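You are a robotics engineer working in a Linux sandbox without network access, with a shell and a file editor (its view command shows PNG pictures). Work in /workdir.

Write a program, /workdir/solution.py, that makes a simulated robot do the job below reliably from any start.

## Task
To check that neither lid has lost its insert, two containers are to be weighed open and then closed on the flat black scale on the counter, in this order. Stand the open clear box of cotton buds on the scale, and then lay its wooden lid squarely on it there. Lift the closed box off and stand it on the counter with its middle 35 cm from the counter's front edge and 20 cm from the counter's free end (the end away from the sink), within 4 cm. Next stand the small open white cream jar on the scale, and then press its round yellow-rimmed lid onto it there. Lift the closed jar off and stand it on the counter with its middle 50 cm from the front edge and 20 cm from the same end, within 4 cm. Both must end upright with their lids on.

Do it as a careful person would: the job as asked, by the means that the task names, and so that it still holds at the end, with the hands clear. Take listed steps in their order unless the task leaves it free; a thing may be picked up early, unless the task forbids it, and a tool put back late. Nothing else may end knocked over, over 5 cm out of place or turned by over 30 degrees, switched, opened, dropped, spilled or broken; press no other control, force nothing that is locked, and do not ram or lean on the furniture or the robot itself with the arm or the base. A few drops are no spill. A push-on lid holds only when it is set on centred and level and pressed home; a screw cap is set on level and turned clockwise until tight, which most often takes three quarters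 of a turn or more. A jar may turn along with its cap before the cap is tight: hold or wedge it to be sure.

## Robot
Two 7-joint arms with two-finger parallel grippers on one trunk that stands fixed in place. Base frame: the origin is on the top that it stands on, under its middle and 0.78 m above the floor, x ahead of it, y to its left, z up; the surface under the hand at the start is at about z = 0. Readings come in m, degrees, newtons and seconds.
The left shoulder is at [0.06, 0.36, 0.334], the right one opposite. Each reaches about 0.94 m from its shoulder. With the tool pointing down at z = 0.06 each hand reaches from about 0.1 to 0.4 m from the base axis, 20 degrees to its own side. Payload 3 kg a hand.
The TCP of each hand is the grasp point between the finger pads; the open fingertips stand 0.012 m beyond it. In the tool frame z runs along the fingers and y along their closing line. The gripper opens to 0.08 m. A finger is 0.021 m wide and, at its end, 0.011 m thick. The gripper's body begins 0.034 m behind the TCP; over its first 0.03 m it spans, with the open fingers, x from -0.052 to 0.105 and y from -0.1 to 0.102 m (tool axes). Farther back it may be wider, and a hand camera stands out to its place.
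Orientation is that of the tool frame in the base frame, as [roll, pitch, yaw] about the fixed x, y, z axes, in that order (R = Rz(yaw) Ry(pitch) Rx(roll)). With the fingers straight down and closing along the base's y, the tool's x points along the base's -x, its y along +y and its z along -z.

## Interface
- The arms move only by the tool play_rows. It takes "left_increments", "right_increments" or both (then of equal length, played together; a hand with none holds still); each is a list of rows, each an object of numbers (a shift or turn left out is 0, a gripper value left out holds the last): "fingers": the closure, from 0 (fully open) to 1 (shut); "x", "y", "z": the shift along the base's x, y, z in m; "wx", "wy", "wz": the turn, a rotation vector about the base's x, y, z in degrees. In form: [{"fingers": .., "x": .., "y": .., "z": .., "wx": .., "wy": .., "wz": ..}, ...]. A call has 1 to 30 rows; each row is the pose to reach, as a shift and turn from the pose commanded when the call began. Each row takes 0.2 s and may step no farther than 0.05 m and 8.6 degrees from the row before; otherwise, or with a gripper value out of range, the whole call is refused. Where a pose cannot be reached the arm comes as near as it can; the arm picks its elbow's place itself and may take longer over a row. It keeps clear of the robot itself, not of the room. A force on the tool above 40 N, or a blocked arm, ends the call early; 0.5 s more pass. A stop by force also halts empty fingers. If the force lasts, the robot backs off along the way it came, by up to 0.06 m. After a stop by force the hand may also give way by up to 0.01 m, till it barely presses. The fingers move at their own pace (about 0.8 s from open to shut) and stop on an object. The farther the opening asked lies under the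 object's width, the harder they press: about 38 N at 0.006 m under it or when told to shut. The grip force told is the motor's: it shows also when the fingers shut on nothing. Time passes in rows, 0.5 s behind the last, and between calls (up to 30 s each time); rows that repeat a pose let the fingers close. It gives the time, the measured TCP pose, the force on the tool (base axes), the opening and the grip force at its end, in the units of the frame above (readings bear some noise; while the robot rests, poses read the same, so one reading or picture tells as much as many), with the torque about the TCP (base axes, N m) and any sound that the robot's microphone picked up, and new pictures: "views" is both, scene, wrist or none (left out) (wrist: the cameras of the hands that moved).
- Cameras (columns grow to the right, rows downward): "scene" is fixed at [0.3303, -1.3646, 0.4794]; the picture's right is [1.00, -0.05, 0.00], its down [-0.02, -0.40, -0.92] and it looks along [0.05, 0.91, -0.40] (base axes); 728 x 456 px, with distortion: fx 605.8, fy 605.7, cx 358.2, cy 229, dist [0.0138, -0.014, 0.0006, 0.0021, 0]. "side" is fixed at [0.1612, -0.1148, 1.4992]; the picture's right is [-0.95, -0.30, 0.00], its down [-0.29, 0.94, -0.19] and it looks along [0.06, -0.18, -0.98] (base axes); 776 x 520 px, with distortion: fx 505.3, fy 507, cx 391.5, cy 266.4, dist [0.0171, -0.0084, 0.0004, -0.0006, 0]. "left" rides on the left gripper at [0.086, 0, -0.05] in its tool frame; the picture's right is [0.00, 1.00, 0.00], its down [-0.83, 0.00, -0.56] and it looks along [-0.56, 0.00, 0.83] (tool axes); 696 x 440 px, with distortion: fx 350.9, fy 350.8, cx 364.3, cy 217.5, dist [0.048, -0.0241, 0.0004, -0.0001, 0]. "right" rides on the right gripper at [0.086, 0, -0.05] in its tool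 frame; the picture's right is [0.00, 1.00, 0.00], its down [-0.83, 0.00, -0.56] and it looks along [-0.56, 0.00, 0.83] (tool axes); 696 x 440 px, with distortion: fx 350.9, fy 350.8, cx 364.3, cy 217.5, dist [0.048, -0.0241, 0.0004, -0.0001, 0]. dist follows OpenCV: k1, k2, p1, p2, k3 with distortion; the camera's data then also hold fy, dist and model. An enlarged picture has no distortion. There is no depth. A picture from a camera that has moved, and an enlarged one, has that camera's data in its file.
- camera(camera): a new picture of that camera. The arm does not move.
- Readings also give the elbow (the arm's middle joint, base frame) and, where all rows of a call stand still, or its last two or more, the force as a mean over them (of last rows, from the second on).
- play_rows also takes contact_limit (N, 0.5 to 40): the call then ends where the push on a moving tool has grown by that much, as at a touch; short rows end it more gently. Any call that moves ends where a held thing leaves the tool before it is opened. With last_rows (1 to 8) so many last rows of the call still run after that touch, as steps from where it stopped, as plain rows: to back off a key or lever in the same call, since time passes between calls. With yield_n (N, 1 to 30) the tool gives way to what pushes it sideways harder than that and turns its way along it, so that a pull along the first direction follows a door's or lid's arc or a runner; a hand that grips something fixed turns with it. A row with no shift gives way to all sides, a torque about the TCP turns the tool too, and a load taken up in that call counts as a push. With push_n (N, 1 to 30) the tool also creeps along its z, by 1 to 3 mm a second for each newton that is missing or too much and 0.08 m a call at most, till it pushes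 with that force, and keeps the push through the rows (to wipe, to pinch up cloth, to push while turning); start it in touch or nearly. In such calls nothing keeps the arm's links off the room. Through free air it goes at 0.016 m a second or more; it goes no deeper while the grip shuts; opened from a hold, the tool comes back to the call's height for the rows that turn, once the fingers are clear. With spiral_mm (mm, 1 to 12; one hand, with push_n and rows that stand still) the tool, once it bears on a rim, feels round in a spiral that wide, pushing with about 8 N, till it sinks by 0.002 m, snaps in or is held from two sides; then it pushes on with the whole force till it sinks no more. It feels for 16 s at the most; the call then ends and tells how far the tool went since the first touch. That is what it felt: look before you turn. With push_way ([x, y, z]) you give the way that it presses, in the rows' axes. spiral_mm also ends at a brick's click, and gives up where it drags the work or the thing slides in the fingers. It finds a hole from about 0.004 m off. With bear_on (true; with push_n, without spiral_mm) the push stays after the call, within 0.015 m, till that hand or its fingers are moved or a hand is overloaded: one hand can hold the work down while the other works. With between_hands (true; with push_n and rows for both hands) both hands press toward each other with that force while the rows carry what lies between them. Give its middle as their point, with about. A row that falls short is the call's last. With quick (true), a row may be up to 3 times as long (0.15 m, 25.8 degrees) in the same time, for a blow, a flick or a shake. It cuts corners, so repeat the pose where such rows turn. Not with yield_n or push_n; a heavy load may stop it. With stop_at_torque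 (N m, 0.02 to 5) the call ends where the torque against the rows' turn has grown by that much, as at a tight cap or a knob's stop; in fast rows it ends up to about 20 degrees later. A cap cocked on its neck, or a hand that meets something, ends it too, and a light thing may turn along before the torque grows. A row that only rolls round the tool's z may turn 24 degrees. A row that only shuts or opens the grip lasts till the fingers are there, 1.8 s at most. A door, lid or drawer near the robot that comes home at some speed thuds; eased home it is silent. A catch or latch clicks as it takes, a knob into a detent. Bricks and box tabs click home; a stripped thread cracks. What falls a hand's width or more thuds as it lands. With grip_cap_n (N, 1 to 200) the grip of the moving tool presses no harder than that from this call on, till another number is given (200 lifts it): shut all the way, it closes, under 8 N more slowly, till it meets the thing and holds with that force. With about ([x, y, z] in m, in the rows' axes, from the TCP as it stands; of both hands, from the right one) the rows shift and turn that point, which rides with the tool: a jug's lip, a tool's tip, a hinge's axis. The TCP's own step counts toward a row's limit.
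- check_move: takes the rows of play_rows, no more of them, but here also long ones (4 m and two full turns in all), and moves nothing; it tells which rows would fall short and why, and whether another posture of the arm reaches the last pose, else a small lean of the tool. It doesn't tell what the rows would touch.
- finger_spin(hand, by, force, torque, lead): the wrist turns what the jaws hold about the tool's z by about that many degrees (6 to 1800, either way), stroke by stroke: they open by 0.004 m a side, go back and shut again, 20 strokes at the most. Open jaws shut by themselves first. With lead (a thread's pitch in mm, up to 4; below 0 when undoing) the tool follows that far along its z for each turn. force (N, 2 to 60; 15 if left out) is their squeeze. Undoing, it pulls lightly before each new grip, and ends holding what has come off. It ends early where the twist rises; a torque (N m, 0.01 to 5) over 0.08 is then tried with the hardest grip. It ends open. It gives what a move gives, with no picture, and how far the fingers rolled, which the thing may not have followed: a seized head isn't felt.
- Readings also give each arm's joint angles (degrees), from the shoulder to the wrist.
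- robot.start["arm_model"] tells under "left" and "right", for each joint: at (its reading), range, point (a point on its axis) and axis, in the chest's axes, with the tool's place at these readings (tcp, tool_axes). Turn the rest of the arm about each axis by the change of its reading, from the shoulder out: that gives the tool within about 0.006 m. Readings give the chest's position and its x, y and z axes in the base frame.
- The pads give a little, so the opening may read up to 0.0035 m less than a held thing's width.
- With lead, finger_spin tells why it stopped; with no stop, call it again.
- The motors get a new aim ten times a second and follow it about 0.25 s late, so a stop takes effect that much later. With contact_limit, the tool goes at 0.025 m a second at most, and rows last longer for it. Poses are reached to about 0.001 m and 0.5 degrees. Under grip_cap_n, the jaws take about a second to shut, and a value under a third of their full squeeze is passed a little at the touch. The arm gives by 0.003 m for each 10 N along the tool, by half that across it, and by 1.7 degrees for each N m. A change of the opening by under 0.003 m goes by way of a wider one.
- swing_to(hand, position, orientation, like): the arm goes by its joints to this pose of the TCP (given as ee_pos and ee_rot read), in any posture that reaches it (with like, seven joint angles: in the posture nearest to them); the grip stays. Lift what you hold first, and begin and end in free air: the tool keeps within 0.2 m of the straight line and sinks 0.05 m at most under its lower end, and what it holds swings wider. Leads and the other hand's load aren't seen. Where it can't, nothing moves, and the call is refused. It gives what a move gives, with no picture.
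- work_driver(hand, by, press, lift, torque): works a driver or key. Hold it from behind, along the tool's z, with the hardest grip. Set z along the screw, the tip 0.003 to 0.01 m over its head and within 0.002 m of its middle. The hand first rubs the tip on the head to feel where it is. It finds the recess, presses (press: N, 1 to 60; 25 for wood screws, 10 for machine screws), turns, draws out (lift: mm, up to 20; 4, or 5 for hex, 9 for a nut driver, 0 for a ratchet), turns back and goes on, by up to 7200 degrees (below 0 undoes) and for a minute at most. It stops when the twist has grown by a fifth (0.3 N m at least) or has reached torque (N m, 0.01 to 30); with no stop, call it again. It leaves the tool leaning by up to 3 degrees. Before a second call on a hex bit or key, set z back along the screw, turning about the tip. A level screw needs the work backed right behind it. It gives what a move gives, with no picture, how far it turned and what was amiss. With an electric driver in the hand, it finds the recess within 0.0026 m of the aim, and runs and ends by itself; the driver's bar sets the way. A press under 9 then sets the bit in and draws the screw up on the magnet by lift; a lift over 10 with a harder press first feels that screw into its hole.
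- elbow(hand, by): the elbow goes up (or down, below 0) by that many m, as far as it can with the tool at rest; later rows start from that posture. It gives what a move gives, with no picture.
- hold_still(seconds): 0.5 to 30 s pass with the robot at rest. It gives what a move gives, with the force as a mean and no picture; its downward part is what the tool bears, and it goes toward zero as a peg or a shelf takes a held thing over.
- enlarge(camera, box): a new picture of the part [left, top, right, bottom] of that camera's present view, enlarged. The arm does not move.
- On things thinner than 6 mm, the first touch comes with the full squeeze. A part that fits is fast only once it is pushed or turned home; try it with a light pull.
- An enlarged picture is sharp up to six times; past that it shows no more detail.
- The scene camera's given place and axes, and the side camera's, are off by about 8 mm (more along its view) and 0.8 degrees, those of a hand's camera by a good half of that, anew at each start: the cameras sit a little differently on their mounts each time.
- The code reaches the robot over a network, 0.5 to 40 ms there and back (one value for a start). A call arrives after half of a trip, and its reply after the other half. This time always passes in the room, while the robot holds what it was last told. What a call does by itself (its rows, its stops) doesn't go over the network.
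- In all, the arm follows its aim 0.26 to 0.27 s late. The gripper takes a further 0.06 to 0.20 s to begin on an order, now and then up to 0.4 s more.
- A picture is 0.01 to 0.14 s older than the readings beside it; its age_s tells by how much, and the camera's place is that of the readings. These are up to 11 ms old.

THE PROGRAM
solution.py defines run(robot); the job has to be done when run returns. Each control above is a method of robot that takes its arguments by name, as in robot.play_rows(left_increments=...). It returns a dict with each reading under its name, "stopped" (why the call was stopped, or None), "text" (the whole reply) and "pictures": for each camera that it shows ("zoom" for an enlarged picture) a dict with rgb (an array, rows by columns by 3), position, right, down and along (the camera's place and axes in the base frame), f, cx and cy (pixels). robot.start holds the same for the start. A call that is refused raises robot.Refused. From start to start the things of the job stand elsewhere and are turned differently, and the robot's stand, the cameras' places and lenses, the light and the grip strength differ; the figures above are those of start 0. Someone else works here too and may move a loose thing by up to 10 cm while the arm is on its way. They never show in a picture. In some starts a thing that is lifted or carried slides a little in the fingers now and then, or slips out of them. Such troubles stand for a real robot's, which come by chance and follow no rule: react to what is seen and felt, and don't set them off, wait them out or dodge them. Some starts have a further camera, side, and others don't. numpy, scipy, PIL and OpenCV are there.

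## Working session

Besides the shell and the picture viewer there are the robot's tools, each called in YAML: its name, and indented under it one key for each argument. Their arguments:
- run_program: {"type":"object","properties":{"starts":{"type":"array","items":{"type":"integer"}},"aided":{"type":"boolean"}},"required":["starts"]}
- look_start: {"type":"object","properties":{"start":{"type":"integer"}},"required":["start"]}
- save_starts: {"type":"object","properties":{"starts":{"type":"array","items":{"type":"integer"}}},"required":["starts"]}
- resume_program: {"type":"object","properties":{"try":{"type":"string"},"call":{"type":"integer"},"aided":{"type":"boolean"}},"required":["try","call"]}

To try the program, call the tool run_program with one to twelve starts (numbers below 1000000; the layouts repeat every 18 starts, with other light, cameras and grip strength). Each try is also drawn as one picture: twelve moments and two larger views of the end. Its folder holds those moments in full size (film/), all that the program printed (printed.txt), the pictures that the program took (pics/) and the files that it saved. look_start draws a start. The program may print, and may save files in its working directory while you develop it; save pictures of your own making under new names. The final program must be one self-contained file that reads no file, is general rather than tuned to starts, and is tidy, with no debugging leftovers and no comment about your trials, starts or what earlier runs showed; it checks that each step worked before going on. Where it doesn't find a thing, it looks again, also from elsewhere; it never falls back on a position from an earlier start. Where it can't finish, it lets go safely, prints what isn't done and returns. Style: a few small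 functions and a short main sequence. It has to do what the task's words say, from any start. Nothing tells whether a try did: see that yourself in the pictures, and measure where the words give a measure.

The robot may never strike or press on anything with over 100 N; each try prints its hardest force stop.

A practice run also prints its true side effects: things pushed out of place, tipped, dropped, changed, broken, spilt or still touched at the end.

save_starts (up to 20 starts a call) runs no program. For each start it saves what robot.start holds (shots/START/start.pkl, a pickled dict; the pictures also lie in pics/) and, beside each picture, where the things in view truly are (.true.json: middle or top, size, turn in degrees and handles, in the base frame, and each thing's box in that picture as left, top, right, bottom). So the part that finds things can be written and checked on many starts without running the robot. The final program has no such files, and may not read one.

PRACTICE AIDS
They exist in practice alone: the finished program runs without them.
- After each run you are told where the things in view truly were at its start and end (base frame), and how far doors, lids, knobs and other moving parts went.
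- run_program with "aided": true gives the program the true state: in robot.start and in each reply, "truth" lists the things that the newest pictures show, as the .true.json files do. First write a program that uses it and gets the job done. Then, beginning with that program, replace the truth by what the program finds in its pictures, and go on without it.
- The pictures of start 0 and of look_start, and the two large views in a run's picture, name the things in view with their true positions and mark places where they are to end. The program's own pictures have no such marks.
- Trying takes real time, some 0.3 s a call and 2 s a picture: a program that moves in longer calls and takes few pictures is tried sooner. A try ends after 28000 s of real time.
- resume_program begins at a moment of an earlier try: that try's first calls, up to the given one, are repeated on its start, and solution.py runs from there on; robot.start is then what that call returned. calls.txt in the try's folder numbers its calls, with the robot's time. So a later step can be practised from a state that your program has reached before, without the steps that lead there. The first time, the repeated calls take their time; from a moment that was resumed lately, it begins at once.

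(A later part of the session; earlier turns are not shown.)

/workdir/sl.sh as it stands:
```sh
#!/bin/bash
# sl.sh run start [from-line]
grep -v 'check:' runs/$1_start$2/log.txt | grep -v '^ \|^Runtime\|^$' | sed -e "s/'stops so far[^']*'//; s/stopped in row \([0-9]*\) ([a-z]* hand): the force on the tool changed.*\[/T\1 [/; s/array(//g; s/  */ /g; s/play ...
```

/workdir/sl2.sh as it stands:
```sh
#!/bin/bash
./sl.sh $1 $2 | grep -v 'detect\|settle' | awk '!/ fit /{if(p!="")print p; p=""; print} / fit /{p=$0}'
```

run_program:
  starts: [227,231,232,233,234,235,236,237,245,247,248,263]

```text
start 227: the program ran to its end; ended at 419 s after 254 calls; force stops 0; side effects: none; picture: runs/043_start227/film.png
truly, at the start (base frame, m): cotton bud box middle [0.468, 0.125, 0.02], turned 24.0 degrees; bathroom scale pan top [0.27, -0.072, 0.024], turned 0.0 degrees; cotton bud box lid middle [0.491, -0.031, 0.006], turned -152.0 degrees; bathroom counter top [0.32, 0.285, 0.0], turned 0.0 degrees; body butter jar middle [0.024, 0.136, 0.025], turned -99.0 degrees; lid middle [0.61, 0.21, 0.202], turned -90.0 degrees; conditioner bottle flip lid middle [0.61, -0.26, 0.2], turned to -0.0 degrees (shut 0.0, open 150.0); mouthwash bottle middle [0.61, 0.21, 0.107], turned -90.0 degrees; conditioner bottle middle [0.61, -0.26, 0.097], turned -90.0 degrees; cotton bud middle [0.478, 0.101, 0.006], turned 24.0 degrees; cotton bud middle [0.478, 0.107, 0.006], turned 24.0 degrees; cotton bud middle [0.472, 0.111, 0.006], turned 24.0 degrees; cotton bud middle [0.472, 0.117, 0.006], turned 23.0 degrees; cotton bud middle [0.471, 0.123, 0.006], turned 23.0 degrees; cotton bud middle [0.465, 0.127, 0.006], turned 24.0 degrees; cotton bud middle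 [0.465, 0.133, 0.006], turned 24.0 degrees
truly, at the end (base frame, m): cotton bud box middle [0.283, -0.353, 0.02], turned -60.0 degrees; bathroom scale pan top [0.27, -0.072, 0.024], turned 0.0 degrees; cotton bud box lid middle [0.282, -0.352, 0.042], turned 120.0 degrees; bathroom counter top [0.32, 0.285, 0.0], turned 0.0 degrees; body butter jar middle [0.434, -0.352, 0.025], turned -99.0 degrees; soap pump middle [0.414, 0.42, 0.165], slid to -0.0 (shut 0.0, open 0.016); soap pump collar middle [0.43, 0.42, 0.076], turned 0.0 degrees; conditioner bottle flip lid middle [0.61, -0.26, 0.2], turned to -0.0 degrees (shut 0.0, open 150.0); tilting mirror glass middle [0.6, 0.53, 0.19], turned to 0.0 degrees (shut 0.0, open 40.0); lid middle [0.61, 0.21, 0.202], turned -90.0 degrees; soap dispenser middle [0.43, 0.42, 0.068], turned 0.0 degrees; lid middle [0.434, -0.352, 0.048], turned 0.0 degrees
truly, parts that move: conditioner bottle flip lid turns from 0 (shut) to 150 (open) degrees: -0 at the start, -0 to -0 on the way, -0 at the end; soap pump slides from 0 (shut) to 16 (open) mm: -0 at the start, -0 to -0 on the way, -0 at the end; tilting mirror glass turns from 0 (shut) to 40 (open) degrees: 0 at the start, 0 to 0 on the way, 0 at the end
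Both containers were weighed open and closed, and stand shut at their places.

start 231: the program ran to its end; ended at 377 s after 192 calls; force stops 0; side effects: none; picture: runs/043_start231/film.png
truly, at the start (base frame, m): cotton bud box middle [0.475, 0.21, 0.02], turned 0.0 degrees; bathroom scale pan top [0.27, 0.028, 0.024], turned 0.0 degrees; cotton bud box lid middle [0.5, 0.054, 0.006], turned -39.0 degrees; bathroom counter top [0.32, 0.385, 0.0], turned 0.0 degrees; body butter jar middle [0.213, 0.217, 0.025], turned 116.0 degrees; lid middle [0.61, 0.31, 0.202], turned -90.0 degrees; conditioner bottle flip lid middle [0.61, -0.16, 0.2], turned to -0.0 degrees (shut 0.0, open 150.0); mouthwash bottle middle [0.61, 0.31, 0.107], turned -90.0 degrees; conditioner bottle middle [0.61, -0.16, 0.097], turned -90.0 degrees; toothpaste tube middle [0.63, 0.45, 0.083], turned -90.0 degrees; tumbler middle [0.5, 0.4, 0.046], turned -90.0 degrees; cotton bud middle [0.475, 0.236, 0.006], turned 0.0 degrees; cotton bud middle [0.473, 0.23, 0.006], turned 0.0 degrees; cotton bud middle [0.477, 0.224, 0.006], turned 0.0 degrees; cotton bud middle [0.475, 0.219, 0.006], turned 0.0 degrees; cotton bud middle [0.473, 0.213, 0.006], turned 0.0 degrees
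truly, at the end (base frame, m): cotton bud box middle [0.286, -0.25, 0.02], turned -46.0 degrees; bathroom scale pan top [0.27, 0.028, 0.024], turned 0.0 degrees; cotton bud box lid middle [0.286, -0.251, 0.042], turned -46.0 degrees; bathroom counter top [0.32, 0.385, 0.0], turned 0.0 degrees; body butter jar middle [0.435, -0.252, 0.025], turned 114.0 degrees; soap pump middle [0.414, 0.52, 0.165], slid to -0.0 (shut 0.0, open 0.016); soap pump collar middle [0.43, 0.52, 0.076], turned 0.0 degrees; lid middle [0.61, 0.31, 0.202], turned -90.0 degrees
truly, parts that move: conditioner bottle flip lid turns from 0 (shut) to 150 (open) degrees: -0 at the start, -0 to -0 on the way, -0 at the end; soap pump slides from 0 (shut) to 16 (open) mm: -0 at the start, -0 to -0 on the way, -0 at the end; tilting mirror glass turns from 0 (shut) to 40 (open) degrees: 0 at the start, 0 to 0 on the way, 0 at the end
Both containers were weighed open and closed, and stand shut at their places.

start 232: the program ran to its end; ended at 408 s after 201 calls; force stops 0; side effects: none; picture: runs/043_start232/film.png
truly, at the start (base frame, m): cotton bud box middle [0.489, 0.22, 0.02], turned -110.0 degrees; bathroom scale pan top [0.27, 0.028, 0.024], turned 0.0 degrees; cotton bud box lid middle [0.643, 0.035, 0.006], turned -65.0 degrees; bathroom counter top [0.32, 0.385, 0.0], turned 0.0 degrees; body butter jar middle [0.167, 0.222, 0.025], turned -130.0 degrees; lid middle [0.61, 0.31, 0.202], turned -90.0 degrees; conditioner bottle flip lid middle [0.61, -0.16, 0.2], turned to -0.0 degrees (shut 0.0, open 150.0); mouthwash bottle middle [0.61, 0.31, 0.107], turned -90.0 degrees; conditioner bottle middle [0.61, -0.16, 0.097], turned -90.0 degrees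; toothpaste tube middle [0.63, 0.45, 0.083], turned -90.0 degrees; cotton bud middle [0.514, 0.211, 0.006], turned -110.0 degrees; cotton bud middle [0.509, 0.215, 0.006], turned -110.0 degrees; tumbler middle [0.5, 0.4, 0.046], turned -90.0 degrees; cotton bud middle [0.502, 0.214, 0.006], turned -110.0 degrees; cotton bud middle [0.497, 0.217, 0.006], turned -109.0 degrees; lid middle [0.51, -0.06, 0.005], turned 0.0 degrees
truly, at the end (base frame, m): cotton bud box middle [0.287, -0.252, 0.02], turned -45.0 degrees; bathroom scale pan top [0.27, 0.028, 0.024], turned 0.0 degrees; cotton bud box lid middle [0.287, -0.252, 0.042], turned -45.0 degrees; bathroom counter top [0.32, 0.385, 0.0], turned 0.0 degrees; body butter jar middle [0.438, -0.251, 0.025], turned -131.0 degrees; soap pump middle [0.414, 0.52, 0.165], slid to -0.0 (shut 0.0, open 0.016); lid middle [0.61, 0.31, 0.202], turned -90.0 degrees; soap pump collar middle [0.43, 0.52, 0.076], turned 0.0 degrees
truly, parts that move: conditioner bottle flip lid turns from 0 (shut) to 150 (open) degrees: -0 at the start, -0 to -0 on the way, -0 at the end; soap pump slides from 0 (shut) to 16 (open) mm: -0 at the start, -0 to -0 on the way, -0 at the end; tilting mirror glass turns from 0 (shut) to 40 (open) degrees: 0 at the start, 0 to 0 on the way, 0 at the end; right upper drawer slides from 0 (shut) to 410 (open) mm: 0 at the start, 0 to 0 on the way, 0 at the end; right lower drawer slides from 0 (shut) to 410 (open) mm: 0 at the start, 0 to 0 on the way, 0 at the end
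Both containers were weighed open and closed, and stand shut at their places.

start 233: the program ran to its end; ended at 451 s after 452 calls; force stops 0; side effects: none; picture: runs/043_start233/film.png
truly, at the start (base frame, m): cotton bud box middle [0.475, 0.11, 0.02], turned 0.0 degrees; bathroom scale pan top [0.27, -0.072, 0.024], turned 0.0 degrees; cotton bud box lid middle [0.609, -0.008, 0.006], turned -148.0 degrees; bathroom counter top [0.32, 0.285, 0.0], turned 0.0 degrees; body butter jar middle [0.018, 0.173, 0.025], turned -144.0 degrees; conditioner bottle flip lid middle [0.61, -0.26, 0.2], turned to -0.0 degrees (shut 0.0, open 150.0); lid middle [0.61, 0.21, 0.202], turned -90.0 degrees; conditioner bottle middle [0.61, -0.26, 0.097], turned -90.0 degrees; succulent middle [0.635, -0.46, 0.053], turned -90.0 degrees; mouthwash bottle middle [0.61, 0.21, 0.107], turned -90.0 degrees; lid middle [0.51, -0.16, 0.005], turned 0.0 degrees; soap pump middle [0.414, 0.42, 0.165], slid to -0.0 (shut 0.0, open 0.016); tumbler middle [0.5, 0.3, 0.046], turned -90.0 degrees; cotton bud middle [0.475, 0.136, 0.006], turned 0.0 degrees; cotton bud middle [0.473, 0.13, 0.006], turned 0.0 degrees; cotton bud middle [0.477, 0.124, 0.006], turned 0.0 degrees
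truly, at the end (base frame, m): cotton bud box middle [0.281, -0.349, 0.02], turned -31.0 degrees; bathroom scale pan top [0.27, -0.072, 0.024], turned 0.0 degrees; cotton bud box lid middle [0.282, -0.35, 0.042], turned 148.0 degrees; bathroom counter top [0.32, 0.285, 0.0], turned 0.0 degrees; body butter jar middle [0.432, -0.349, 0.025], turned -145.0 degrees; soap pump middle [0.414, 0.42, 0.165], slid to -0.0 (shut 0.0, open 0.016); soap pump collar middle [0.43, 0.42, 0.076], turned 0.0 degrees; conditioner bottle flip lid middle [0.61, -0.26, 0.2], turned to -0.0 degrees (shut 0.0, open 150.0); tilting mirror glass middle [0.6, 0.53, 0.19], turned to 0.0 degrees (shut 0.0, open 40.0); lid middle [0.61, 0.21, 0.202], turned -90.0 degrees; soap dispenser middle [0.43, 0.42, 0.068], turned 0.0 degrees; lid middle [0.432, -0.349, 0.048], turned 0.0 degrees
truly, parts that move: conditioner bottle flip lid turns from 0 (shut) to 150 (open) degrees: -0 at the start, -0 to -0 on the way, -0 at the end; soap pump slides from 0 (shut) to 16 (open) mm: -0 at the start, -0 to -0 on the way, -0 at the end; tilting mirror glass turns from 0 (shut) to 40 (open) degrees: 0 at the start, 0 to 0 on the way, 0 at the end; right upper drawer slides from 0 (shut) to 410 (open) mm: 0 at the start, 0 to 0 on the way, 0 at the end; right lower drawer slides from 0 (shut) to 410 (open) mm: 0 at the start, 0 to 0 on the way, 0 at the end
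Both containers were weighed open and closed, and stand shut at their places.

start 234: the program ran to its end; ended at 382 s after 186 calls; force stops 0; side effects: none; picture: runs/043_start234/film.png
truly, at the start (base frame, m): cotton bud box middle [0.472, -0.376, 0.02], turned -174.0 degrees; bathroom scale pan top [0.27, -0.572, 0.024], turned 0.0 degrees; cotton bud box lid middle [0.625, -0.608, 0.006], turned -57.0 degrees; bathroom counter top [0.32, -0.215, 0.0], turned 0.0 degrees; body butter jar middle [0.138, -0.136, 0.025], turned 95.0 degrees; tilting mirror glass middle [0.6, 0.03, 0.19], turned to 0.0 degrees (shut 0.0, open 40.0); soap pump middle [0.414, -0.08, 0.165], slid to -0.0 (shut 0.0, open 0.016); lid middle [0.61, -0.29, 0.202], turned -90.0 degrees; soap pump collar middle [0.43, -0.08, 0.076], turned 0.0 degrees; stand mirror middle [0.6, 0.03, 0.097], turned 0.0 degrees; toothpaste tube middle [0.63, -0.15, 0.083], turned -90.0 degrees; cotton bud middle [0.472, -0.391, 0.006], turned -174.0 degrees; cotton bud middle [0.47, -0.373, 0.006], turned -175.0 degrees; cotton bud middle [0.473, -0.385, 0.006], turned -174.0 degrees; cotton bud middle [0.474, -0.402, 0.006], turned -175.0 degrees; cotton bud middle [0.476, -0.396, 0.006], turned -175.0 degrees
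truly, at the end (base frame, m): cotton bud box middle [0.288, -0.853, 0.02], turned -135.0 degrees; bathroom scale pan top [0.27, -0.572, 0.024], turned 0.0 degrees; cotton bud box lid middle [0.289, -0.851, 0.042], turned 45.0 degrees; bathroom counter top [0.32, -0.215, 0.0], turned 0.0 degrees; body butter jar middle [0.438, -0.849, 0.025], turned 74.0 degrees; ceiling light switch middle [0.51, 0.609, 0.427], turned to 7.0 degrees (shut -7.0, open 7.0); mirror light switch middle [0.56, 0.609, 0.427], turned to 7.0 degrees (shut -7.0, open 7.0); fan switch middle [0.61, 0.609, 0.427], turned to -7.0 degrees (shut -7.0, open 7.0); worn brush head middle [0.6, 0.37, 0.202], turned 0.0 degrees; lid middle [0.61, -0.29, 0.202], turned -90.0 degrees; hair dryer plug middle [0.51, 0.608, 0.17], turned 0.0 degrees; soap pump middle [0.414, -0.08, 0.165], slid to -0.0 (shut 0.0, open 0.016); toothbrush button middle [0.586, 0.37, 0.117], slid to -0.0 (shut 0.0, open 0.002)
truly, parts that move: tilting mirror glass turns from 0 (shut) to 40 (open) degrees: 0 at the start, 0 to 0 on the way, 0 at the end; soap pump slides from 0 (shut) to 16 (open) mm: -0 at the start, -0 to -0 on the way, -0 at the end; ceiling light switch turns from -7 (shut) to 7 (open) degrees: 7 at the start, 7 to 7 on the way, 7 at the end; mirror light switch turns from -7 (shut) to 7 (open) degrees: 7 at the start, 7 to 7 on the way, 7 at the end; fan switch turns from -7 (shut) to 7 (open) degrees: -7 at the start, -7 to -7 on the way, -7 at the end; toothbrush button slides from 0 (shut) to 2 (open) mm: -0 at the start, -0 to -0 on the way, -0 at the end; conditioner bottle flip lid turns from 0 (shut) to 150 (open) degrees: -0 at the start, -0 to -0 on the way, -0 at the end; right upper drawer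 slides from 0 (shut) to 410 (open) mm: 0 at the start, 0 to 0 on the way, 0 at the end
Both containers were weighed open and closed, and stand shut at their places.

start 235: the program ran to its end; ended at 492 s after 277 calls; force stops 0; side effects: none; picture: runs/043_start235/film.png
truly, at the start (base frame, m): cotton bud box middle [0.426, 0.226, 0.02], turned -157.0 degrees; bathroom scale pan top [0.27, 0.028, 0.024], turned 0.0 degrees; cotton bud box lid middle [0.5, 0.092, 0.006], turned -108.0 degrees; bathroom counter top [0.32, 0.385, 0.0], turned 0.0 degrees; body butter jar middle [0.017, 0.18, 0.025], turned -167.0 degrees; lid middle [0.61, 0.31, 0.202], turned -90.0 degrees; conditioner bottle flip lid middle [0.61, -0.16, 0.2], turned to -0.0 degrees (shut 0.0, open 150.0); conditioner bottle middle [0.61, -0.16, 0.097], turned -90.0 degrees; mouthwash bottle middle [0.61, 0.31, 0.107], turned -90.0 degrees; lid middle [0.51, -0.06, 0.005], turned 0.0 degrees; tumbler middle [0.5, 0.4, 0.046], turned -90.0 degrees; cotton bud middle [0.436, 0.208, 0.006], turned -157.0 degrees; cotton bud middle [0.429, 0.224, 0.006], turned -157.0 degrees; toothpaste tube middle [0.63, 0.45, 0.083], turned -90.0 degrees; cotton bud middle [0.429, 0.218, 0.006], turned -156.0 degrees; cotton bud middle [0.436, 0.202, 0.006], turned -157.0 degrees
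truly, at the end (base frame, m): cotton bud box middle [0.281, -0.25, 0.02], turned 134.0 degrees; bathroom scale pan top [0.27, 0.028, 0.024], turned 0.0 degrees; cotton bud box lid middle [0.279, -0.25, 0.042], turned -46.0 degrees; bathroom counter top [0.32, 0.385, 0.0], turned 0.0 degrees; body butter jar middle [0.433, -0.249, 0.025], turned 108.0 degrees; soap pump middle [0.414, 0.52, 0.165], slid to -0.0 (shut 0.0, open 0.016); lid middle [0.61, 0.31, 0.202], turned -90.0 degrees; soap pump collar middle [0.43, 0.52, 0.076], turned 0.0 degrees
truly, parts that move: conditioner bottle flip lid turns from 0 (shut) to 150 (open) degrees: -0 at the start, -0 to -0 on the way, -0 at the end; soap pump slides from 0 (shut) to 16 (open) mm: -0 at the start, -0 to -0 on the way, -0 at the end; tilting mirror glass turns from 0 (shut) to 40 (open) degrees: 0 at the start, 0 to 0 on the way, 0 at the end
Looking again: the wooden lid is not in the fingers.
Both containers were weighed open and closed, and stand shut at their places.

start 236: the program ran to its end; ended at 407 s after 202 calls; force stops 0; side effects: none; picture: runs/043_start236/film.png
truly, at the start (base frame, m): cotton bud box middle [0.475, 0.11, 0.02], turned 0.0 degrees; bathroom scale pan top [0.27, -0.072, 0.024], turned 0.0 degrees; cotton bud box lid middle [0.643, -0.014, 0.006], turned -104.0 degrees; bathroom counter top [0.32, 0.285, 0.0], turned 0.0 degrees; body butter jar middle [0.173, 0.153, 0.025], turned 118.0 degrees; conditioner bottle flip lid middle [0.61, -0.26, 0.2], turned to -0.0 degrees (shut 0.0, open 150.0); lid middle [0.61, 0.21, 0.202], turned -90.0 degrees; conditioner bottle middle [0.61, -0.26, 0.097], turned -90.0 degrees; mouthwash bottle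 middle [0.61, 0.21, 0.107], turned -90.0 degrees; succulent middle [0.635, -0.46, 0.053], turned -90.0 degrees; soap pump middle [0.414, 0.42, 0.165], slid to -0.0 (shut 0.0, open 0.016); lid middle [0.51, -0.16, 0.005], turned 0.0 degrees; tumbler middle [0.5, 0.3, 0.046], turned -90.0 degrees; cotton bud middle [0.475, 0.136, 0.006], turned 0.0 degrees; cotton bud middle [0.473, 0.13, 0.006], turned 0.0 degrees; cotton bud middle [0.477, 0.124, 0.006], turned 0.0 degrees
truly, at the end (base frame, m): cotton bud box middle [0.285, -0.356, 0.02], turned -75.0 degrees; bathroom scale pan top [0.27, -0.072, 0.024], turned 0.0 degrees; cotton bud box lid middle [0.285, -0.357, 0.042], turned 105.0 degrees; bathroom counter top [0.32, 0.285, 0.0], turned 0.0 degrees; body butter jar middle [0.435, -0.358, 0.025], turned 117.0 degrees; soap pump middle [0.414, 0.42, 0.165], slid to -0.0 (shut 0.0, open 0.016); soap pump collar middle [0.43, 0.42, 0.076], turned 0.0 degrees; conditioner bottle flip lid middle [0.61, -0.26, 0.2], turned to -0.0 degrees (shut 0.0, open 150.0); lid middle [0.61, 0.21, 0.202], turned -90.0 degrees; soap dispenser middle [0.43, 0.42, 0.068], turned 0.0 degrees; lid middle [0.435, -0.358, 0.048], turned 0.0 degrees
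truly, parts that move: conditioner bottle flip lid turns from 0 (shut) to 150 (open) degrees: -0 at the start, -0 to -0 on the way, -0 at the end; soap pump slides from 0 (shut) to 16 (open) mm: -0 at the start, -0 to -0 on the way, -0 at the end; tilting mirror glass turns from 0 (shut) to 40 (open) degrees: 0 at the start, 0 to 0 on the way, 0 at the end
Both containers were weighed open and closed, and stand shut at their places.

start 237: the program ran to its end; ended at 371 s after 186 calls; force stops 0; side effects: none; picture: runs/043_start237/film.png
truly, at the start (base frame, m): cotton bud box middle [0.475, -0.49, 0.02], turned 0.0 degrees; bathroom scale pan top [0.27, -0.672, 0.024], turned 0.0 degrees; cotton bud box lid middle [0.631, -0.677, 0.006], turned 164.0 degrees; bathroom counter top [0.32, -0.315, 0.0], turned 0.0 degrees; body butter jar middle [0.111, -0.226, 0.025], turned -30.0 degrees; tilting mirror glass middle [0.6, -0.07, 0.19], turned to 0.0 degrees (shut 0.0, open 40.0); lid middle [0.61, -0.39, 0.202], turned -90.0 degrees; soap pump middle [0.414, -0.18, 0.165], slid to -0.0 (shut 0.0, open 0.016); soap pump collar middle [0.43, -0.18, 0.076], turned 0.0 degrees; stand mirror middle [0.6, -0.07, 0.097], turned 0.0 degrees; mouthwash bottle middle [0.61, -0.39, 0.107], turned -90.0 degrees; soap dispenser middle [0.43, -0.18, 0.068], turned 0.0 degrees; cotton bud middle [0.473, -0.47, 0.006], turned 0.0 degrees; cotton bud middle [0.475, -0.464, 0.006], turned 0.0 degrees; cotton bud middle [0.475, -0.481, 0.006], turned 0.0 degrees; cotton bud middle [0.477, -0.476, 0.006], turned 0.0 degrees
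truly, at the end (base frame, m): cotton bud box middle [0.283, -0.951, 0.02], turned 30.0 degrees; bathroom scale pan top [0.27, -0.672, 0.024], turned 0.0 degrees; cotton bud box lid middle [0.284, -0.95, 0.042], turned -150.0 degrees; bathroom counter top [0.32, -0.315, 0.0], turned 0.0 degrees; body butter jar middle [0.435, -0.95, 0.025], turned -75.0 degrees; hair dryer plug middle [0.51, 0.508, 0.17], turned 0.0 degrees; soap pump middle [0.414, -0.18, 0.165], slid to -0.0 (shut 0.0, open 0.016); lid middle [0.61, -0.39, 0.202], turned -90.0 degrees; worn brush head middle [0.6, 0.27, 0.202], turned 0.0 degrees; soap pump collar middle [0.43, -0.18, 0.076], turned 0.0 degrees; toothbrush charger plug middle [0.63, 0.508, 0.17], turned 0.0 degrees
truly, parts that move: tilting mirror glass turns from 0 (shut) to 40 (open) degrees: 0 at the start, 0 to 0 on the way, 0 at the end; soap pump slides from 0 (shut) to 16 (open) mm: -0 at the start, -0 to -0 on the way, -0 at the end; hair dryer switch slides from 0 (shut) to 12 (open) mm: -0 at the start, -0 to -0 on the way, -0 at the end; conditioner bottle flip lid turns from 0 (shut) to 150 (open) degrees: -0 at the start, -0 to -0 on the way, -0 at the end; left upper drawer slides from 0 (shut) to 410 (open) mm: 0 at the start, 0 to 0 on the way, 0 at the end; right upper drawer slides from 0 (shut) to 410 (open) mm: 0 at the start, 0 to 0 on the way, 0 at the end
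Both containers were weighed open and closed, and stand shut at their places.

start 245: the program ran to its end; ended at 530 s after 305 calls; force stops 0; side effects: none; picture: runs/043_start245/film.png
truly, at the start (base frame, m): cotton bud box middle [0.468, 0.125, 0.02], turned 24.0 degrees; bathroom scale pan top [0.27, -0.072, 0.024], turned 0.0 degrees; cotton bud box lid middle [0.491, -0.031, 0.006], turned -152.0 degrees; bathroom counter top [0.32, 0.285, 0.0], turned 0.0 degrees; body butter jar middle [0.024, 0.136, 0.025], turned -99.0 degrees; lid middle [0.61, 0.21, 0.202], turned -90.0 degrees; conditioner bottle flip lid middle [0.61, -0.26, 0.2], turned to -0.0 degrees (shut 0.0, open 150.0); mouthwash bottle middle [0.61, 0.21, 0.107], turned -90.0 degrees; conditioner bottle middle [0.61, -0.26, 0.097], turned -90.0 degrees; toothpaste tube middle [0.63, 0.35, 0.083], turned -90.0 degrees; tumbler middle [0.5, 0.3, 0.046], turned -90.0 degrees; cotton bud middle [0.471, 0.123, 0.006], turned 23.0 degrees; cotton bud middle [0.464, 0.139, 0.006], turned 24.0 degrees; cotton bud middle [0.465, 0.133, 0.006], turned 24.0 degrees; cotton bud middle [0.478, 0.107, 0.006], turned 24.0 degrees; cotton bud middle [0.472, 0.117, 0.006], turned 23.0 degrees
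truly, at the end (base frame, m): cotton bud box middle [0.285, -0.353, 0.02], turned -29.0 degrees; bathroom scale pan top [0.27, -0.072, 0.024], turned 0.0 degrees; cotton bud box lid middle [0.284, -0.351, 0.042], turned 151.0 degrees; bathroom counter top [0.32, 0.285, 0.0], turned 0.0 degrees; body butter jar middle [0.433, -0.352, 0.025], turned -99.0 degrees; soap pump middle [0.414, 0.42, 0.165], slid to -0.0 (shut 0.0, open 0.016); soap pump collar middle [0.43, 0.42, 0.076], turned 0.0 degrees; conditioner bottle flip lid middle [0.61, -0.26, 0.2], turned to -0.0 degrees (shut 0.0, open 150.0); tilting mirror glass middle [0.6, 0.53, 0.19], turned to 0.0 degrees (shut 0.0, open 40.0); lid middle [0.61, 0.21, 0.202], turned -90.0 degrees; soap dispenser middle [0.43, 0.42, 0.068], turned 0.0 degrees; lid middle [0.433, -0.352, 0.048], turned 0.0 degrees
truly, parts that move: conditioner bottle flip lid turns from 0 (shut) to 150 (open) degrees: -0 at the start, -0 to -0 on the way, -0 at the end; soap pump slides from 0 (shut) to 16 (open) mm: -0 at the start, -0 to -0 on the way, -0 at the end; tilting mirror glass turns from 0 (shut) to 40 (open) degrees: 0 at the start, 0 to 0 on the way, 0 at the end
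Looking again: the wooden lid is not in the fingers.
Both containers were weighed open and closed, and stand shut at their places.

start 247: the program ran to its end; ended at 458 s after 332 calls; force stops 0; side effects: none; picture: runs/043_start247/film.png
truly, at the start (base frame, m): cotton bud box middle [0.494, 0.19, 0.02], turned -153.0 degrees; bathroom scale pan top [0.27, 0.028, 0.024], turned 0.0 degrees; cotton bud box lid middle [0.489, 0.067, 0.006], turned 14.0 degrees; bathroom counter top [0.32, 0.385, 0.0], turned 0.0 degrees; body butter jar middle [-0.014, 0.14, 0.025], turned -138.0 degrees; lid middle [0.61, 0.31, 0.202], turned -90.0 degrees; mouthwash bottle middle [0.61, 0.31, 0.107], turned -90.0 degrees; conditioner bottle flip lid middle [0.61, -0.16, 0.2], turned to -0.0 degrees (shut 0.0, open 150.0); conditioner bottle middle [0.61, -0.16, 0.097], turned -90.0 degrees; cotton bud middle [0.505, 0.173, 0.006], turned -154.0 degrees; cotton bud middle [0.498, 0.182, 0.006], turned -153.0 degrees; cotton bud middle [0.506, 0.167, 0.006], turned -154.0 degrees; cotton bud middle [0.49, 0.198, 0.006], turned -154.0 degrees; cotton bud middle [0.499, 0.176, 0.006], turned -153.0 degrees; cotton bud middle [0.491, 0.192, 0.006], turned -154.0 degrees; cotton bud middle [0.483, 0.207, 0.006], turned -153.0 degrees
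truly, at the end (base frame, m): cotton bud box middle [0.287, -0.255, 0.02], turned 134.0 degrees; bathroom scale pan top [0.27, 0.028, 0.024], turned 0.0 degrees; cotton bud box lid middle [0.287, -0.255, 0.042], turned -46.0 degrees; bathroom counter top [0.32, 0.385, 0.0], turned 0.0 degrees; body butter jar middle [0.439, -0.255, 0.025], turned -139.0 degrees; soap pump middle [0.414, 0.52, 0.165], slid to -0.0 (shut 0.0, open 0.016); lid middle [0.61, 0.31, 0.202], turned -90.0 degrees; soap pump collar middle [0.43, 0.52, 0.076], turned 0.0 degrees
truly, parts that move: conditioner bottle flip lid turns from 0 (shut) to 150 (open) degrees: -0 at the start, -0 to -0 on the way, -0 at the end; soap pump slides from 0 (shut) to 16 (open) mm: -0 at the start, -0 to -0 on the way, -0 at the end; tilting mirror glass turns from 0 (shut) to 40 (open) degrees: 0 at the start, 0 to 0 on the way, 0 at the end; right upper drawer slides from 0 (shut) to 410 (open) mm: 0 at the start, 0 to 0 on the way, 0 at the end; right lower drawer slides from 0 (shut) to 410 (open) mm: 0 at the start, 0 to 0 on the way, 0 at the end
Both containers were weighed open and closed, and stand shut at their places.

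start 248: the program ran to its end; ended at 597 s after 323 calls; force stops 0; side effects: none; picture: runs/043_start248/film.png
truly, at the start (base frame, m): cotton bud box middle [0.483, 0.092, 0.02], turned -11.0 degrees; bathroom scale pan top [0.27, -0.072, 0.024], turned 0.0 degrees; cotton bud box lid middle [0.605, -0.043, 0.006], turned 28.0 degrees; bathroom counter top [0.32, 0.285, 0.0], turned 0.0 degrees; body butter jar middle [0.0, 0.219, 0.025], turned -26.0 degrees; conditioner bottle flip lid middle [0.61, -0.26, 0.2], turned to -0.0 degrees (shut 0.0, open 150.0); lid middle [0.61, 0.21, 0.202], turned -90.0 degrees; mouthwash bottle middle [0.61, 0.21, 0.107], turned -90.0 degrees; cotton bud middle [0.485, 0.112, 0.006], turned -11.0 degrees; cotton bud middle [0.488, 0.118, 0.006], turned -11.0 degrees; cotton bud middle [0.487, 0.106, 0.006], turned -11.0 degrees; cotton bud middle [0.485, 0.101, 0.006], turned -10.0 degrees; cotton bud middle [0.482, 0.095, 0.006], turned -11.0 degrees; cotton bud middle [0.484, 0.089, 0.006], turned -11.0 degrees; cotton bud middle [0.481, 0.083, 0.006], turned -11.0 degrees; cotton bud middle [0.479, 0.078, 0.006], turned -11.0 degrees
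truly, at the end (base frame, m): cotton bud box middle [0.285, -0.356, 0.02], turned -30.0 degrees; bathroom scale pan top [0.27, -0.072, 0.024], turned 0.0 degrees; cotton bud box lid middle [0.284, -0.355, 0.042], turned -31.0 degrees; bathroom counter top [0.32, 0.285, 0.0], turned 0.0 degrees; body butter jar middle [0.435, -0.356, 0.025], turned -26.0 degrees; soap pump middle [0.414, 0.42, 0.165], slid to -0.0 (shut 0.0, open 0.016); soap pump collar middle [0.43, 0.42, 0.076], turned 0.0 degrees; conditioner bottle flip lid middle [0.61, -0.26, 0.2], turned to -0.0 degrees (shut 0.0, open 150.0); tilting mirror glass middle [0.6, 0.53, 0.19], turned to 0.0 degrees (shut 0.0, open 40.0); lid middle [0.61, 0.21, 0.202], turned -90.0 degrees; soap dispenser middle [0.43, 0.42, 0.068], turned 0.0 degrees; lid middle [0.435, -0.356, 0.048], turned -3.0 degrees
truly, parts that move: conditioner bottle flip lid turns from 0 (shut) to 150 (open) degrees: -0 at the start, -0 to -0 on the way, -0 at the end; soap pump slides from 0 (shut) to 16 (open) mm: -0 at the start, -0 to -0 on the way, -0 at the end; tilting mirror glass turns from 0 (shut) to 40 (open) degrees: 0 at the start, 0 to 0 on the way, 0 at the end; right upper drawer slides from 0 (shut) to 410 (open) mm: 0 at the start, 0 to 0 on the way, 0 at the end; right lower drawer slides from 0 (shut) to 410 (open) mm: 0 at the start, 0 to 0 on the way, 0 at the end
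Looking again: the left hand lost what it held.
Looking again: the left hand lost what it held.
Both containers were weighed open and closed, and stand shut at their places.

start 263: the program ran to its end; ended at 527 s after 321 calls; force stops 0; side effects: none; picture: runs/043_start263/film.png
truly, at the start (base frame, m): cotton bud box middle [0.468, 0.125, 0.02], turned 24.0 degrees; bathroom scale pan top [0.27, -0.072, 0.024], turned 0.0 degrees; cotton bud box lid middle [0.491, -0.031, 0.006], turned -152.0 degrees; bathroom counter top [0.32, 0.285, 0.0], turned 0.0 degrees; body butter jar middle [0.024, 0.136, 0.025], turned -99.0 degrees; conditioner bottle flip lid middle [0.61, -0.26, 0.2], turned to -0.0 degrees (shut 0.0, open 150.0); lid middle [0.61, 0.21, 0.202], turned -90.0 degrees; conditioner bottle middle [0.61, -0.26, 0.097], turned -90.0 degrees; mouthwash bottle middle [0.61, 0.21, 0.107], turned -90.0 degrees; tumbler middle [0.5, 0.3, 0.046], turned -90.0 degrees; cotton bud middle [0.478, 0.107, 0.006], turned 24.0 degrees; cotton bud middle [0.471, 0.123, 0.006], turned 23.0 degrees; cotton bud middle [0.472, 0.117, 0.006], turned 23.0 degrees; cotton bud middle [0.478, 0.101, 0.006], turned 24.0 degrees; cotton bud middle [0.472, 0.111, 0.006], turned 24.0 degrees; cotton bud middle [0.464, 0.139, 0.006], turned 24.0 degrees
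truly, at the end (base frame, m): cotton bud box middle [0.286, -0.35, 0.02], turned -61.0 degrees; bathroom scale pan top [0.27, -0.072, 0.024], turned 0.0 degrees; cotton bud box lid middle [0.285, -0.35, 0.042], turned 119.0 degrees; bathroom counter top [0.32, 0.285, 0.0], turned 0.0 degrees; body butter jar middle [0.436, -0.349, 0.025], turned -122.0 degrees; soap pump middle [0.414, 0.42, 0.165], slid to -0.0 (shut 0.0, open 0.016); soap pump collar middle [0.43, 0.42, 0.076], turned 0.0 degrees; conditioner bottle flip lid middle [0.61, -0.26, 0.2], turned to -0.0 degrees (shut 0.0, open 150.0); tilting mirror glass middle [0.6, 0.53, 0.19], turned to 0.0 degrees (shut 0.0, open 40.0); lid middle [0.61, 0.21, 0.202], turned -90.0 degrees; soap dispenser middle [0.43, 0.42, 0.068], turned 0.0 degrees; lid middle [0.436, -0.349, 0.048], turned 0.0 degrees
truly, parts that move: conditioner bottle flip lid turns from 0 (shut) to 150 (open) degrees: -0 at the start, -0 to -0 on the way, -0 at the end; soap pump slides from 0 (shut) to 16 (open) mm: -0 at the start, -0 to -0 on the way, -0 at the end; tilting mirror glass turns from 0 (shut) to 40 (open) degrees: 0 at the start, 0 to 0 on the way, 0 at the end
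Looking again: the jar is not in the fingers.
Both containers were weighed open and closed, and stand shut at their places.
```

```bash
cd /workdir; for s in 235 245 263 248; do echo == $s; W=230 ./sl2.sh 043 $s | grep -B5 -A5 TROUBLE; done
```

```text
== 235
[47|112s] put_lid_on box
[49|112s] plan 6 right 0 [ 0.499 0.092 0.016 72. 0. ] via [0. 0.] lift 0.042 [0. 0.] end [ 0.2737 0.0122 0.0857 164.8 0. ]
[52|128s] fit 12 wooden lid [ 0.4996 0.0919 0. 72. ] share 1.00 
[59|138s] pr right [0.4994, 0.0915, 0.0159] F [-0.1, 0.1, -1.1] gap 0.08 
[60|139s] grip right 1 0.0 18.9 [ 0.4994 0.0915 0.0159 72.3 -0. ]
[61|141s] TROUBLE the wooden lid is not in the fingers
[87|190s] survey [-0.069 -0.449] wall 0.695 {'sca': [0.271, 0.012, 0.0, 0.0], 'woo': [0.511, 0.17, 0.0, 72.0], 'box': [0.273, 0.012, 0.024, -18.0], 'yel': [0.509, -0.06, 0.0, 0.0], 'jar': [0.015, 0.178, 0.0, 0.0]} [[2.6, -1.2, -3.
[87|190s] put_lid_on box
[89|190s] plan 10 right 0 [ 0.511 0.17 0.016 72. 0. ] via [0. 0.] lift 0.042 [0. 0.] end [ 0.273 0.0115 0.0857 162. 0. ]
[92|235s] fit 18 wooden lid [ 0.5127 0.1698 0. 71.5 ] share 0.99 
[96|243s] pr right [0.5131, 0.171, 0.0157] F [0.3, 0.4, 0.1] gap 0.0797 
== 245
[50|119s] put_lid_on box
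[52|119s] plan 6 left 0 [ 0.489 -0.034 0.016 -150. 0. ] via [0. 0.] lift 0.042 [0. 0.] end [ 0.2715 -0.0951 0.0857 -209.1 0. ]
[55|135s] fit 12 wooden lid [ 0.4901 -0.0318 0. 28.6 ] share 1.00 
[62|145s] pr left [0.491, -0.0317, 0.0162] F [0.9, 0.0, -0.5] gap 0.08 
[67|150s] grip left 1 0.0001 25.9 [ 0.4904 -0.0318 0.0162 -151.1993 0.2 ]
[68|152s] TROUBLE the wooden lid is not in the fingers
[95|203s] survey [-0.065 -0.553] wall 0.695 {'sca': [0.271, -0.092, 0.0, 0.0], 'woo': [0.557, -0.036, 0.0, 30.0], 'box': [0.271, -0.097, 0.024, -30.0], 'yel': [0.509, -0.162, 0.0, 0.0], 'jar': [0.023, 0.132, 0.0, 0.0]} [[-0.3, 1.3
[95|203s] put_lid_on box
[97|203s] plan 10 left 0 [ 0.557 -0.036 0.016 -150. 0. ] via [0. 0.] lift 0.042 [0. 0.] end [ 0.271 -0.097 0.0857 -210. 0. ]
[100|243s] fit 18 wooden lid [ 0.5573 -0.0336 0. 31.4 ] share 0.95 
[107|254s] pr left [0.5559, -0.0336, 0.0152] F [-1.3, 0.4, 0.5] gap 0.0804 
== 263
[93|209s] move jar
[188|209s] plan 107 left 0 [ 0.025 0.132 0.043 -90. -20. ] via [0. 0.] lift 0.060 [0.2 0. ] end [ 0.275 -0.092 0.067 -90. -20. ]
[189|267s] fit 40 cream [0.023 0.134 0. 0. ] share 0.88 
[193|276s] pr left [0.0232, 0.1352, 0.0425] F [0.6, 0.1, -0.1] gap 0.0801 
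[198|281s] grip left 1 0.0059 45.1 [ 0.023 0.1344 0.0431 -90.0684 -20.0001]
[199|282s] TROUBLE the jar is not in the fingers
[225|331s] survey [-0.064 -0.55 ] wall 0.695 {'sca': [0.276, -0.092, 0.0, 0.0], 'woo': [0.286, -0.348, 0.036, -60.0], 'yel': [0.51, -0.16, 0.0, 0.0], 'jar': [0.06, 0.128, 0.0, 0.0]} [[4.7, 0.4, 2.1], [6.2, 2.2, 10.1]]
[225|331s] stand_on_scale jar
[225|331s] move jar
[234|331s] plan 118 right 0 [ 0.06 0.128 0.036 225. 15. ] via [0.1 0. ] lift 0.042 [0. 0.] end [ 0.276 -0.092 0.06 195. 15. ]
[236|368s] fit 57 cream [0.0587 0.1311 0. 0. ] share 1.00 
== 248
[53|121s] plan 6 left 0 [ 0.603 -0.046 0.016 30. 0. ] via [0. 0.] lift 0.042 [0. 0.] end [ 0.2725 -0.0925 0.0857 -30.1 0. ]
[55|132s] fit 12 wooden lid [ 0.6037 -0.0431 0. 27.4 ] share 1.00 
[62|143s] pr left [0.6049, -0.0432, 0.0157] F [-1.1, 0.0, 0.8] gap 0.0798 
[66|146s] grip left 1 0.0707 39.5 [ 0.6037 -0.0429 0.0164 27.7 -0.2 ]
[67|149s] pr left [0.4698, -0.0639, 0.0859] F [0.1, -0.7, 0.6] gap 0.0 stopped in row 10 (left hand): the held thing left the tool; the comma 
[67|149s] TROUBLE the left hand lost what it held
[94|199s] survey [-0.066 -0.556] wall 0.695 {'sca': [0.274, -0.092, 0.0, 0.0], 'woo': [0.542, -0.058, 0.0, 18.0], 'box': [0.273, -0.097, 0.024, -30.0], 'yel': [0.51, -0.162, 0.0, 0.0], 'jar': [-0.002, 0.214, 0.0, 0.0]} [[-3.2, -0.
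[94|199s] put_lid_on box
[96|199s] plan 10 left 0 [ 0.542 -0.058 0.016 -162. 0. ] via [0. 0.] lift 0.042 [0. 0.] end [ 0.273 -0.097 0.0857 -210. 0. ]
[99|242s] fit 18 wooden lid [ 0.5415 -0.055 0. 18. ] share 1.00 
[106|253s] pr left [0.5417, -0.0538, 0.0147] F [0.2, 0.1, 0.5] gap 0.0797 
--
[211|368s] plan 65 left 0 [ 0.51 -0.162 0.0145 -45. 0. ] via [0. 0.] lift 0.042 [0. 0.] end [ 0.2736 -0.0942 0.0915 -45. 0. ]
[213|381s] fit 83 yellow lid [ 0.5088 -0.1599 0. 0. ] share 0.94 
[219|390s] pr left [0.5093, -0.1601, 0.0138] F [0.8, -0.8, -0.4] gap 0.0797 
[224|394s] grip left 1 0.071 40.7 [ 0.5085 -0.1592 0.0144 -44.9002 -0.1 ]
[225|397s] pr left [0.4027, -0.1334, 0.0984] F [-0.8, -0.3, 0.3] gap 0.0002 stopped in row 10 (left hand): the held thing left the tool; the comma 
[225|397s] TROUBLE the left hand lost what it held
[250|444s] survey [-0.065 -0.556] wall 0.695 {'sca': [0.275, -0.092, 0.0, 0.0], 'woo': [0.285, -0.358, 0.036, -30.0], 'yel': [0.493, -0.158, 0.0, 0.0], 'jar': [0.275, -0.096, 0.024, 0.0]} [[-3.2, -0.8, 10.1], [0.9, -0.7, 8.3]]
[250|444s] put_lid_on jar
[252|444s] plan 69 left 0 [ 0.493 -0.158 0.0145 -30. 0. ] via [0. 0.] lift 0.042 [0. 0.] end [ 0.275 -0.096 0.0915 -30. 0. ]
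[254|481s] fit 103 yellow lid [ 0.4913 -0.1542 0. 0. ] share 0.96 
[261|491s] pr left [0.4914, -0.1547, 0.0148] F [0.5, 0.2, 0.4] gap 0.0792 
```

```bash
cd /workdir && cp main.py solution.py && python3 - <<'EOF'
import ast,re,collections
s=open('solution.py').read(); t=ast.parse(s)
names=collections.Counter(re.findall(r'[A-Za-z_]\w*',s))
defs=[n.name for n in ast.walk(t) if isinstance(n,(ast.FunctionDef,ast.ClassDef))]+[x.id for n in t.body if isinstance(n,ast.Assign) for y in n.targets for x in ast.walk(y) if isinstance(x,ast.Name)]+[a.asname or a.name for n in t.body if isinstance(n,(ast.Import,ast.ImportFrom)) for a in n.names]
print('unused',[d for d in defs if names[d]<2])
print(sorted(((n.end_lineno-n.lineno+1,n.name) for n in ast.walk(t) if isinstance(n,ast.FunctionDef)),reverse=True)[:8])
print(re.findall(r'open\(|pickle|truth|np\.load|print\(',s))
EOF
grep -n "#" solution.py | cut -c1-130
```

```text
unused ['run']
[(32, 'fit'), (29, 'put_lid_on'), (24, 'pick'), (24, 'drag'), (23, 'spot'), (23, 'nudge_off'), (21, 'room'), (18, 'strain')]
['open(', 'open(', 'print(', 'print(', 'print(']
17:# A level outline: half length, half width (None for a circle) and height above the underside.
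19:# body: the thing's size; mark: the patch that it is known by; least: the match that counts as found;
20:# share: how much of its outline has to lie on a picture's edges.
36:# The TCP lies z above the underside and off the middle by ahead (see ahead()); gap is the width that
37:# is held, and turn the heading's angle to the thing's length. A thing's first grip is its best.
49:# A lid goes on front edge first, tipped by lean and so far above its seat, and slides that edge against
50:# the rim: a lid that plugs in slides forward, one that reaches round the rim slides back.
52:# seat: the shut lid's underside above the container's; snaps: the lid is pressed home and then holds;
53:# grip: on the closed container; goal: from the front edge and the free end.
56:    # The loose wooden lid overhangs, so the closed box is taken by its end, from under the lid.
63:# What a thing may come to lean on when it slips from the fingers.
69:# The berths to give tall things, and with them the heights to carry at, in the order of preference.
84:# ---------------------------------------------------------------- seeing
241:        # The edge of one bright bud must not outweigh those of two clear walls.
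248:    # A glint takes the colour out of the wood's edge, so there a step in brightness counts too.
304:    # Close to the trunk, what stands high is the moving arm itself.
317:# ---------------------------------------------------------------- moving
473:            # The lid may have slid in the fingers, so it also counts as sunk well under where it met the rim.
569:# ---------------------------------------------------------------- the job
616:    # Looking over the counter.
680:        # The jar's pale colour tells its place only to a centimetre.
684:        # A loose lid that is caught on the rim stands only a little higher, or fits only a little less well.
696:    # Finding a free way.
752:    # Handling.
851:        # The lid of a leaning, closed container stands farther out than the container's foot.
868:    # The steps.
888:        # The container is measured with the camera and heading that will bring the lid, so that errors cancel.
942:        # From under the other hand it first has to back out toward its own side.
```

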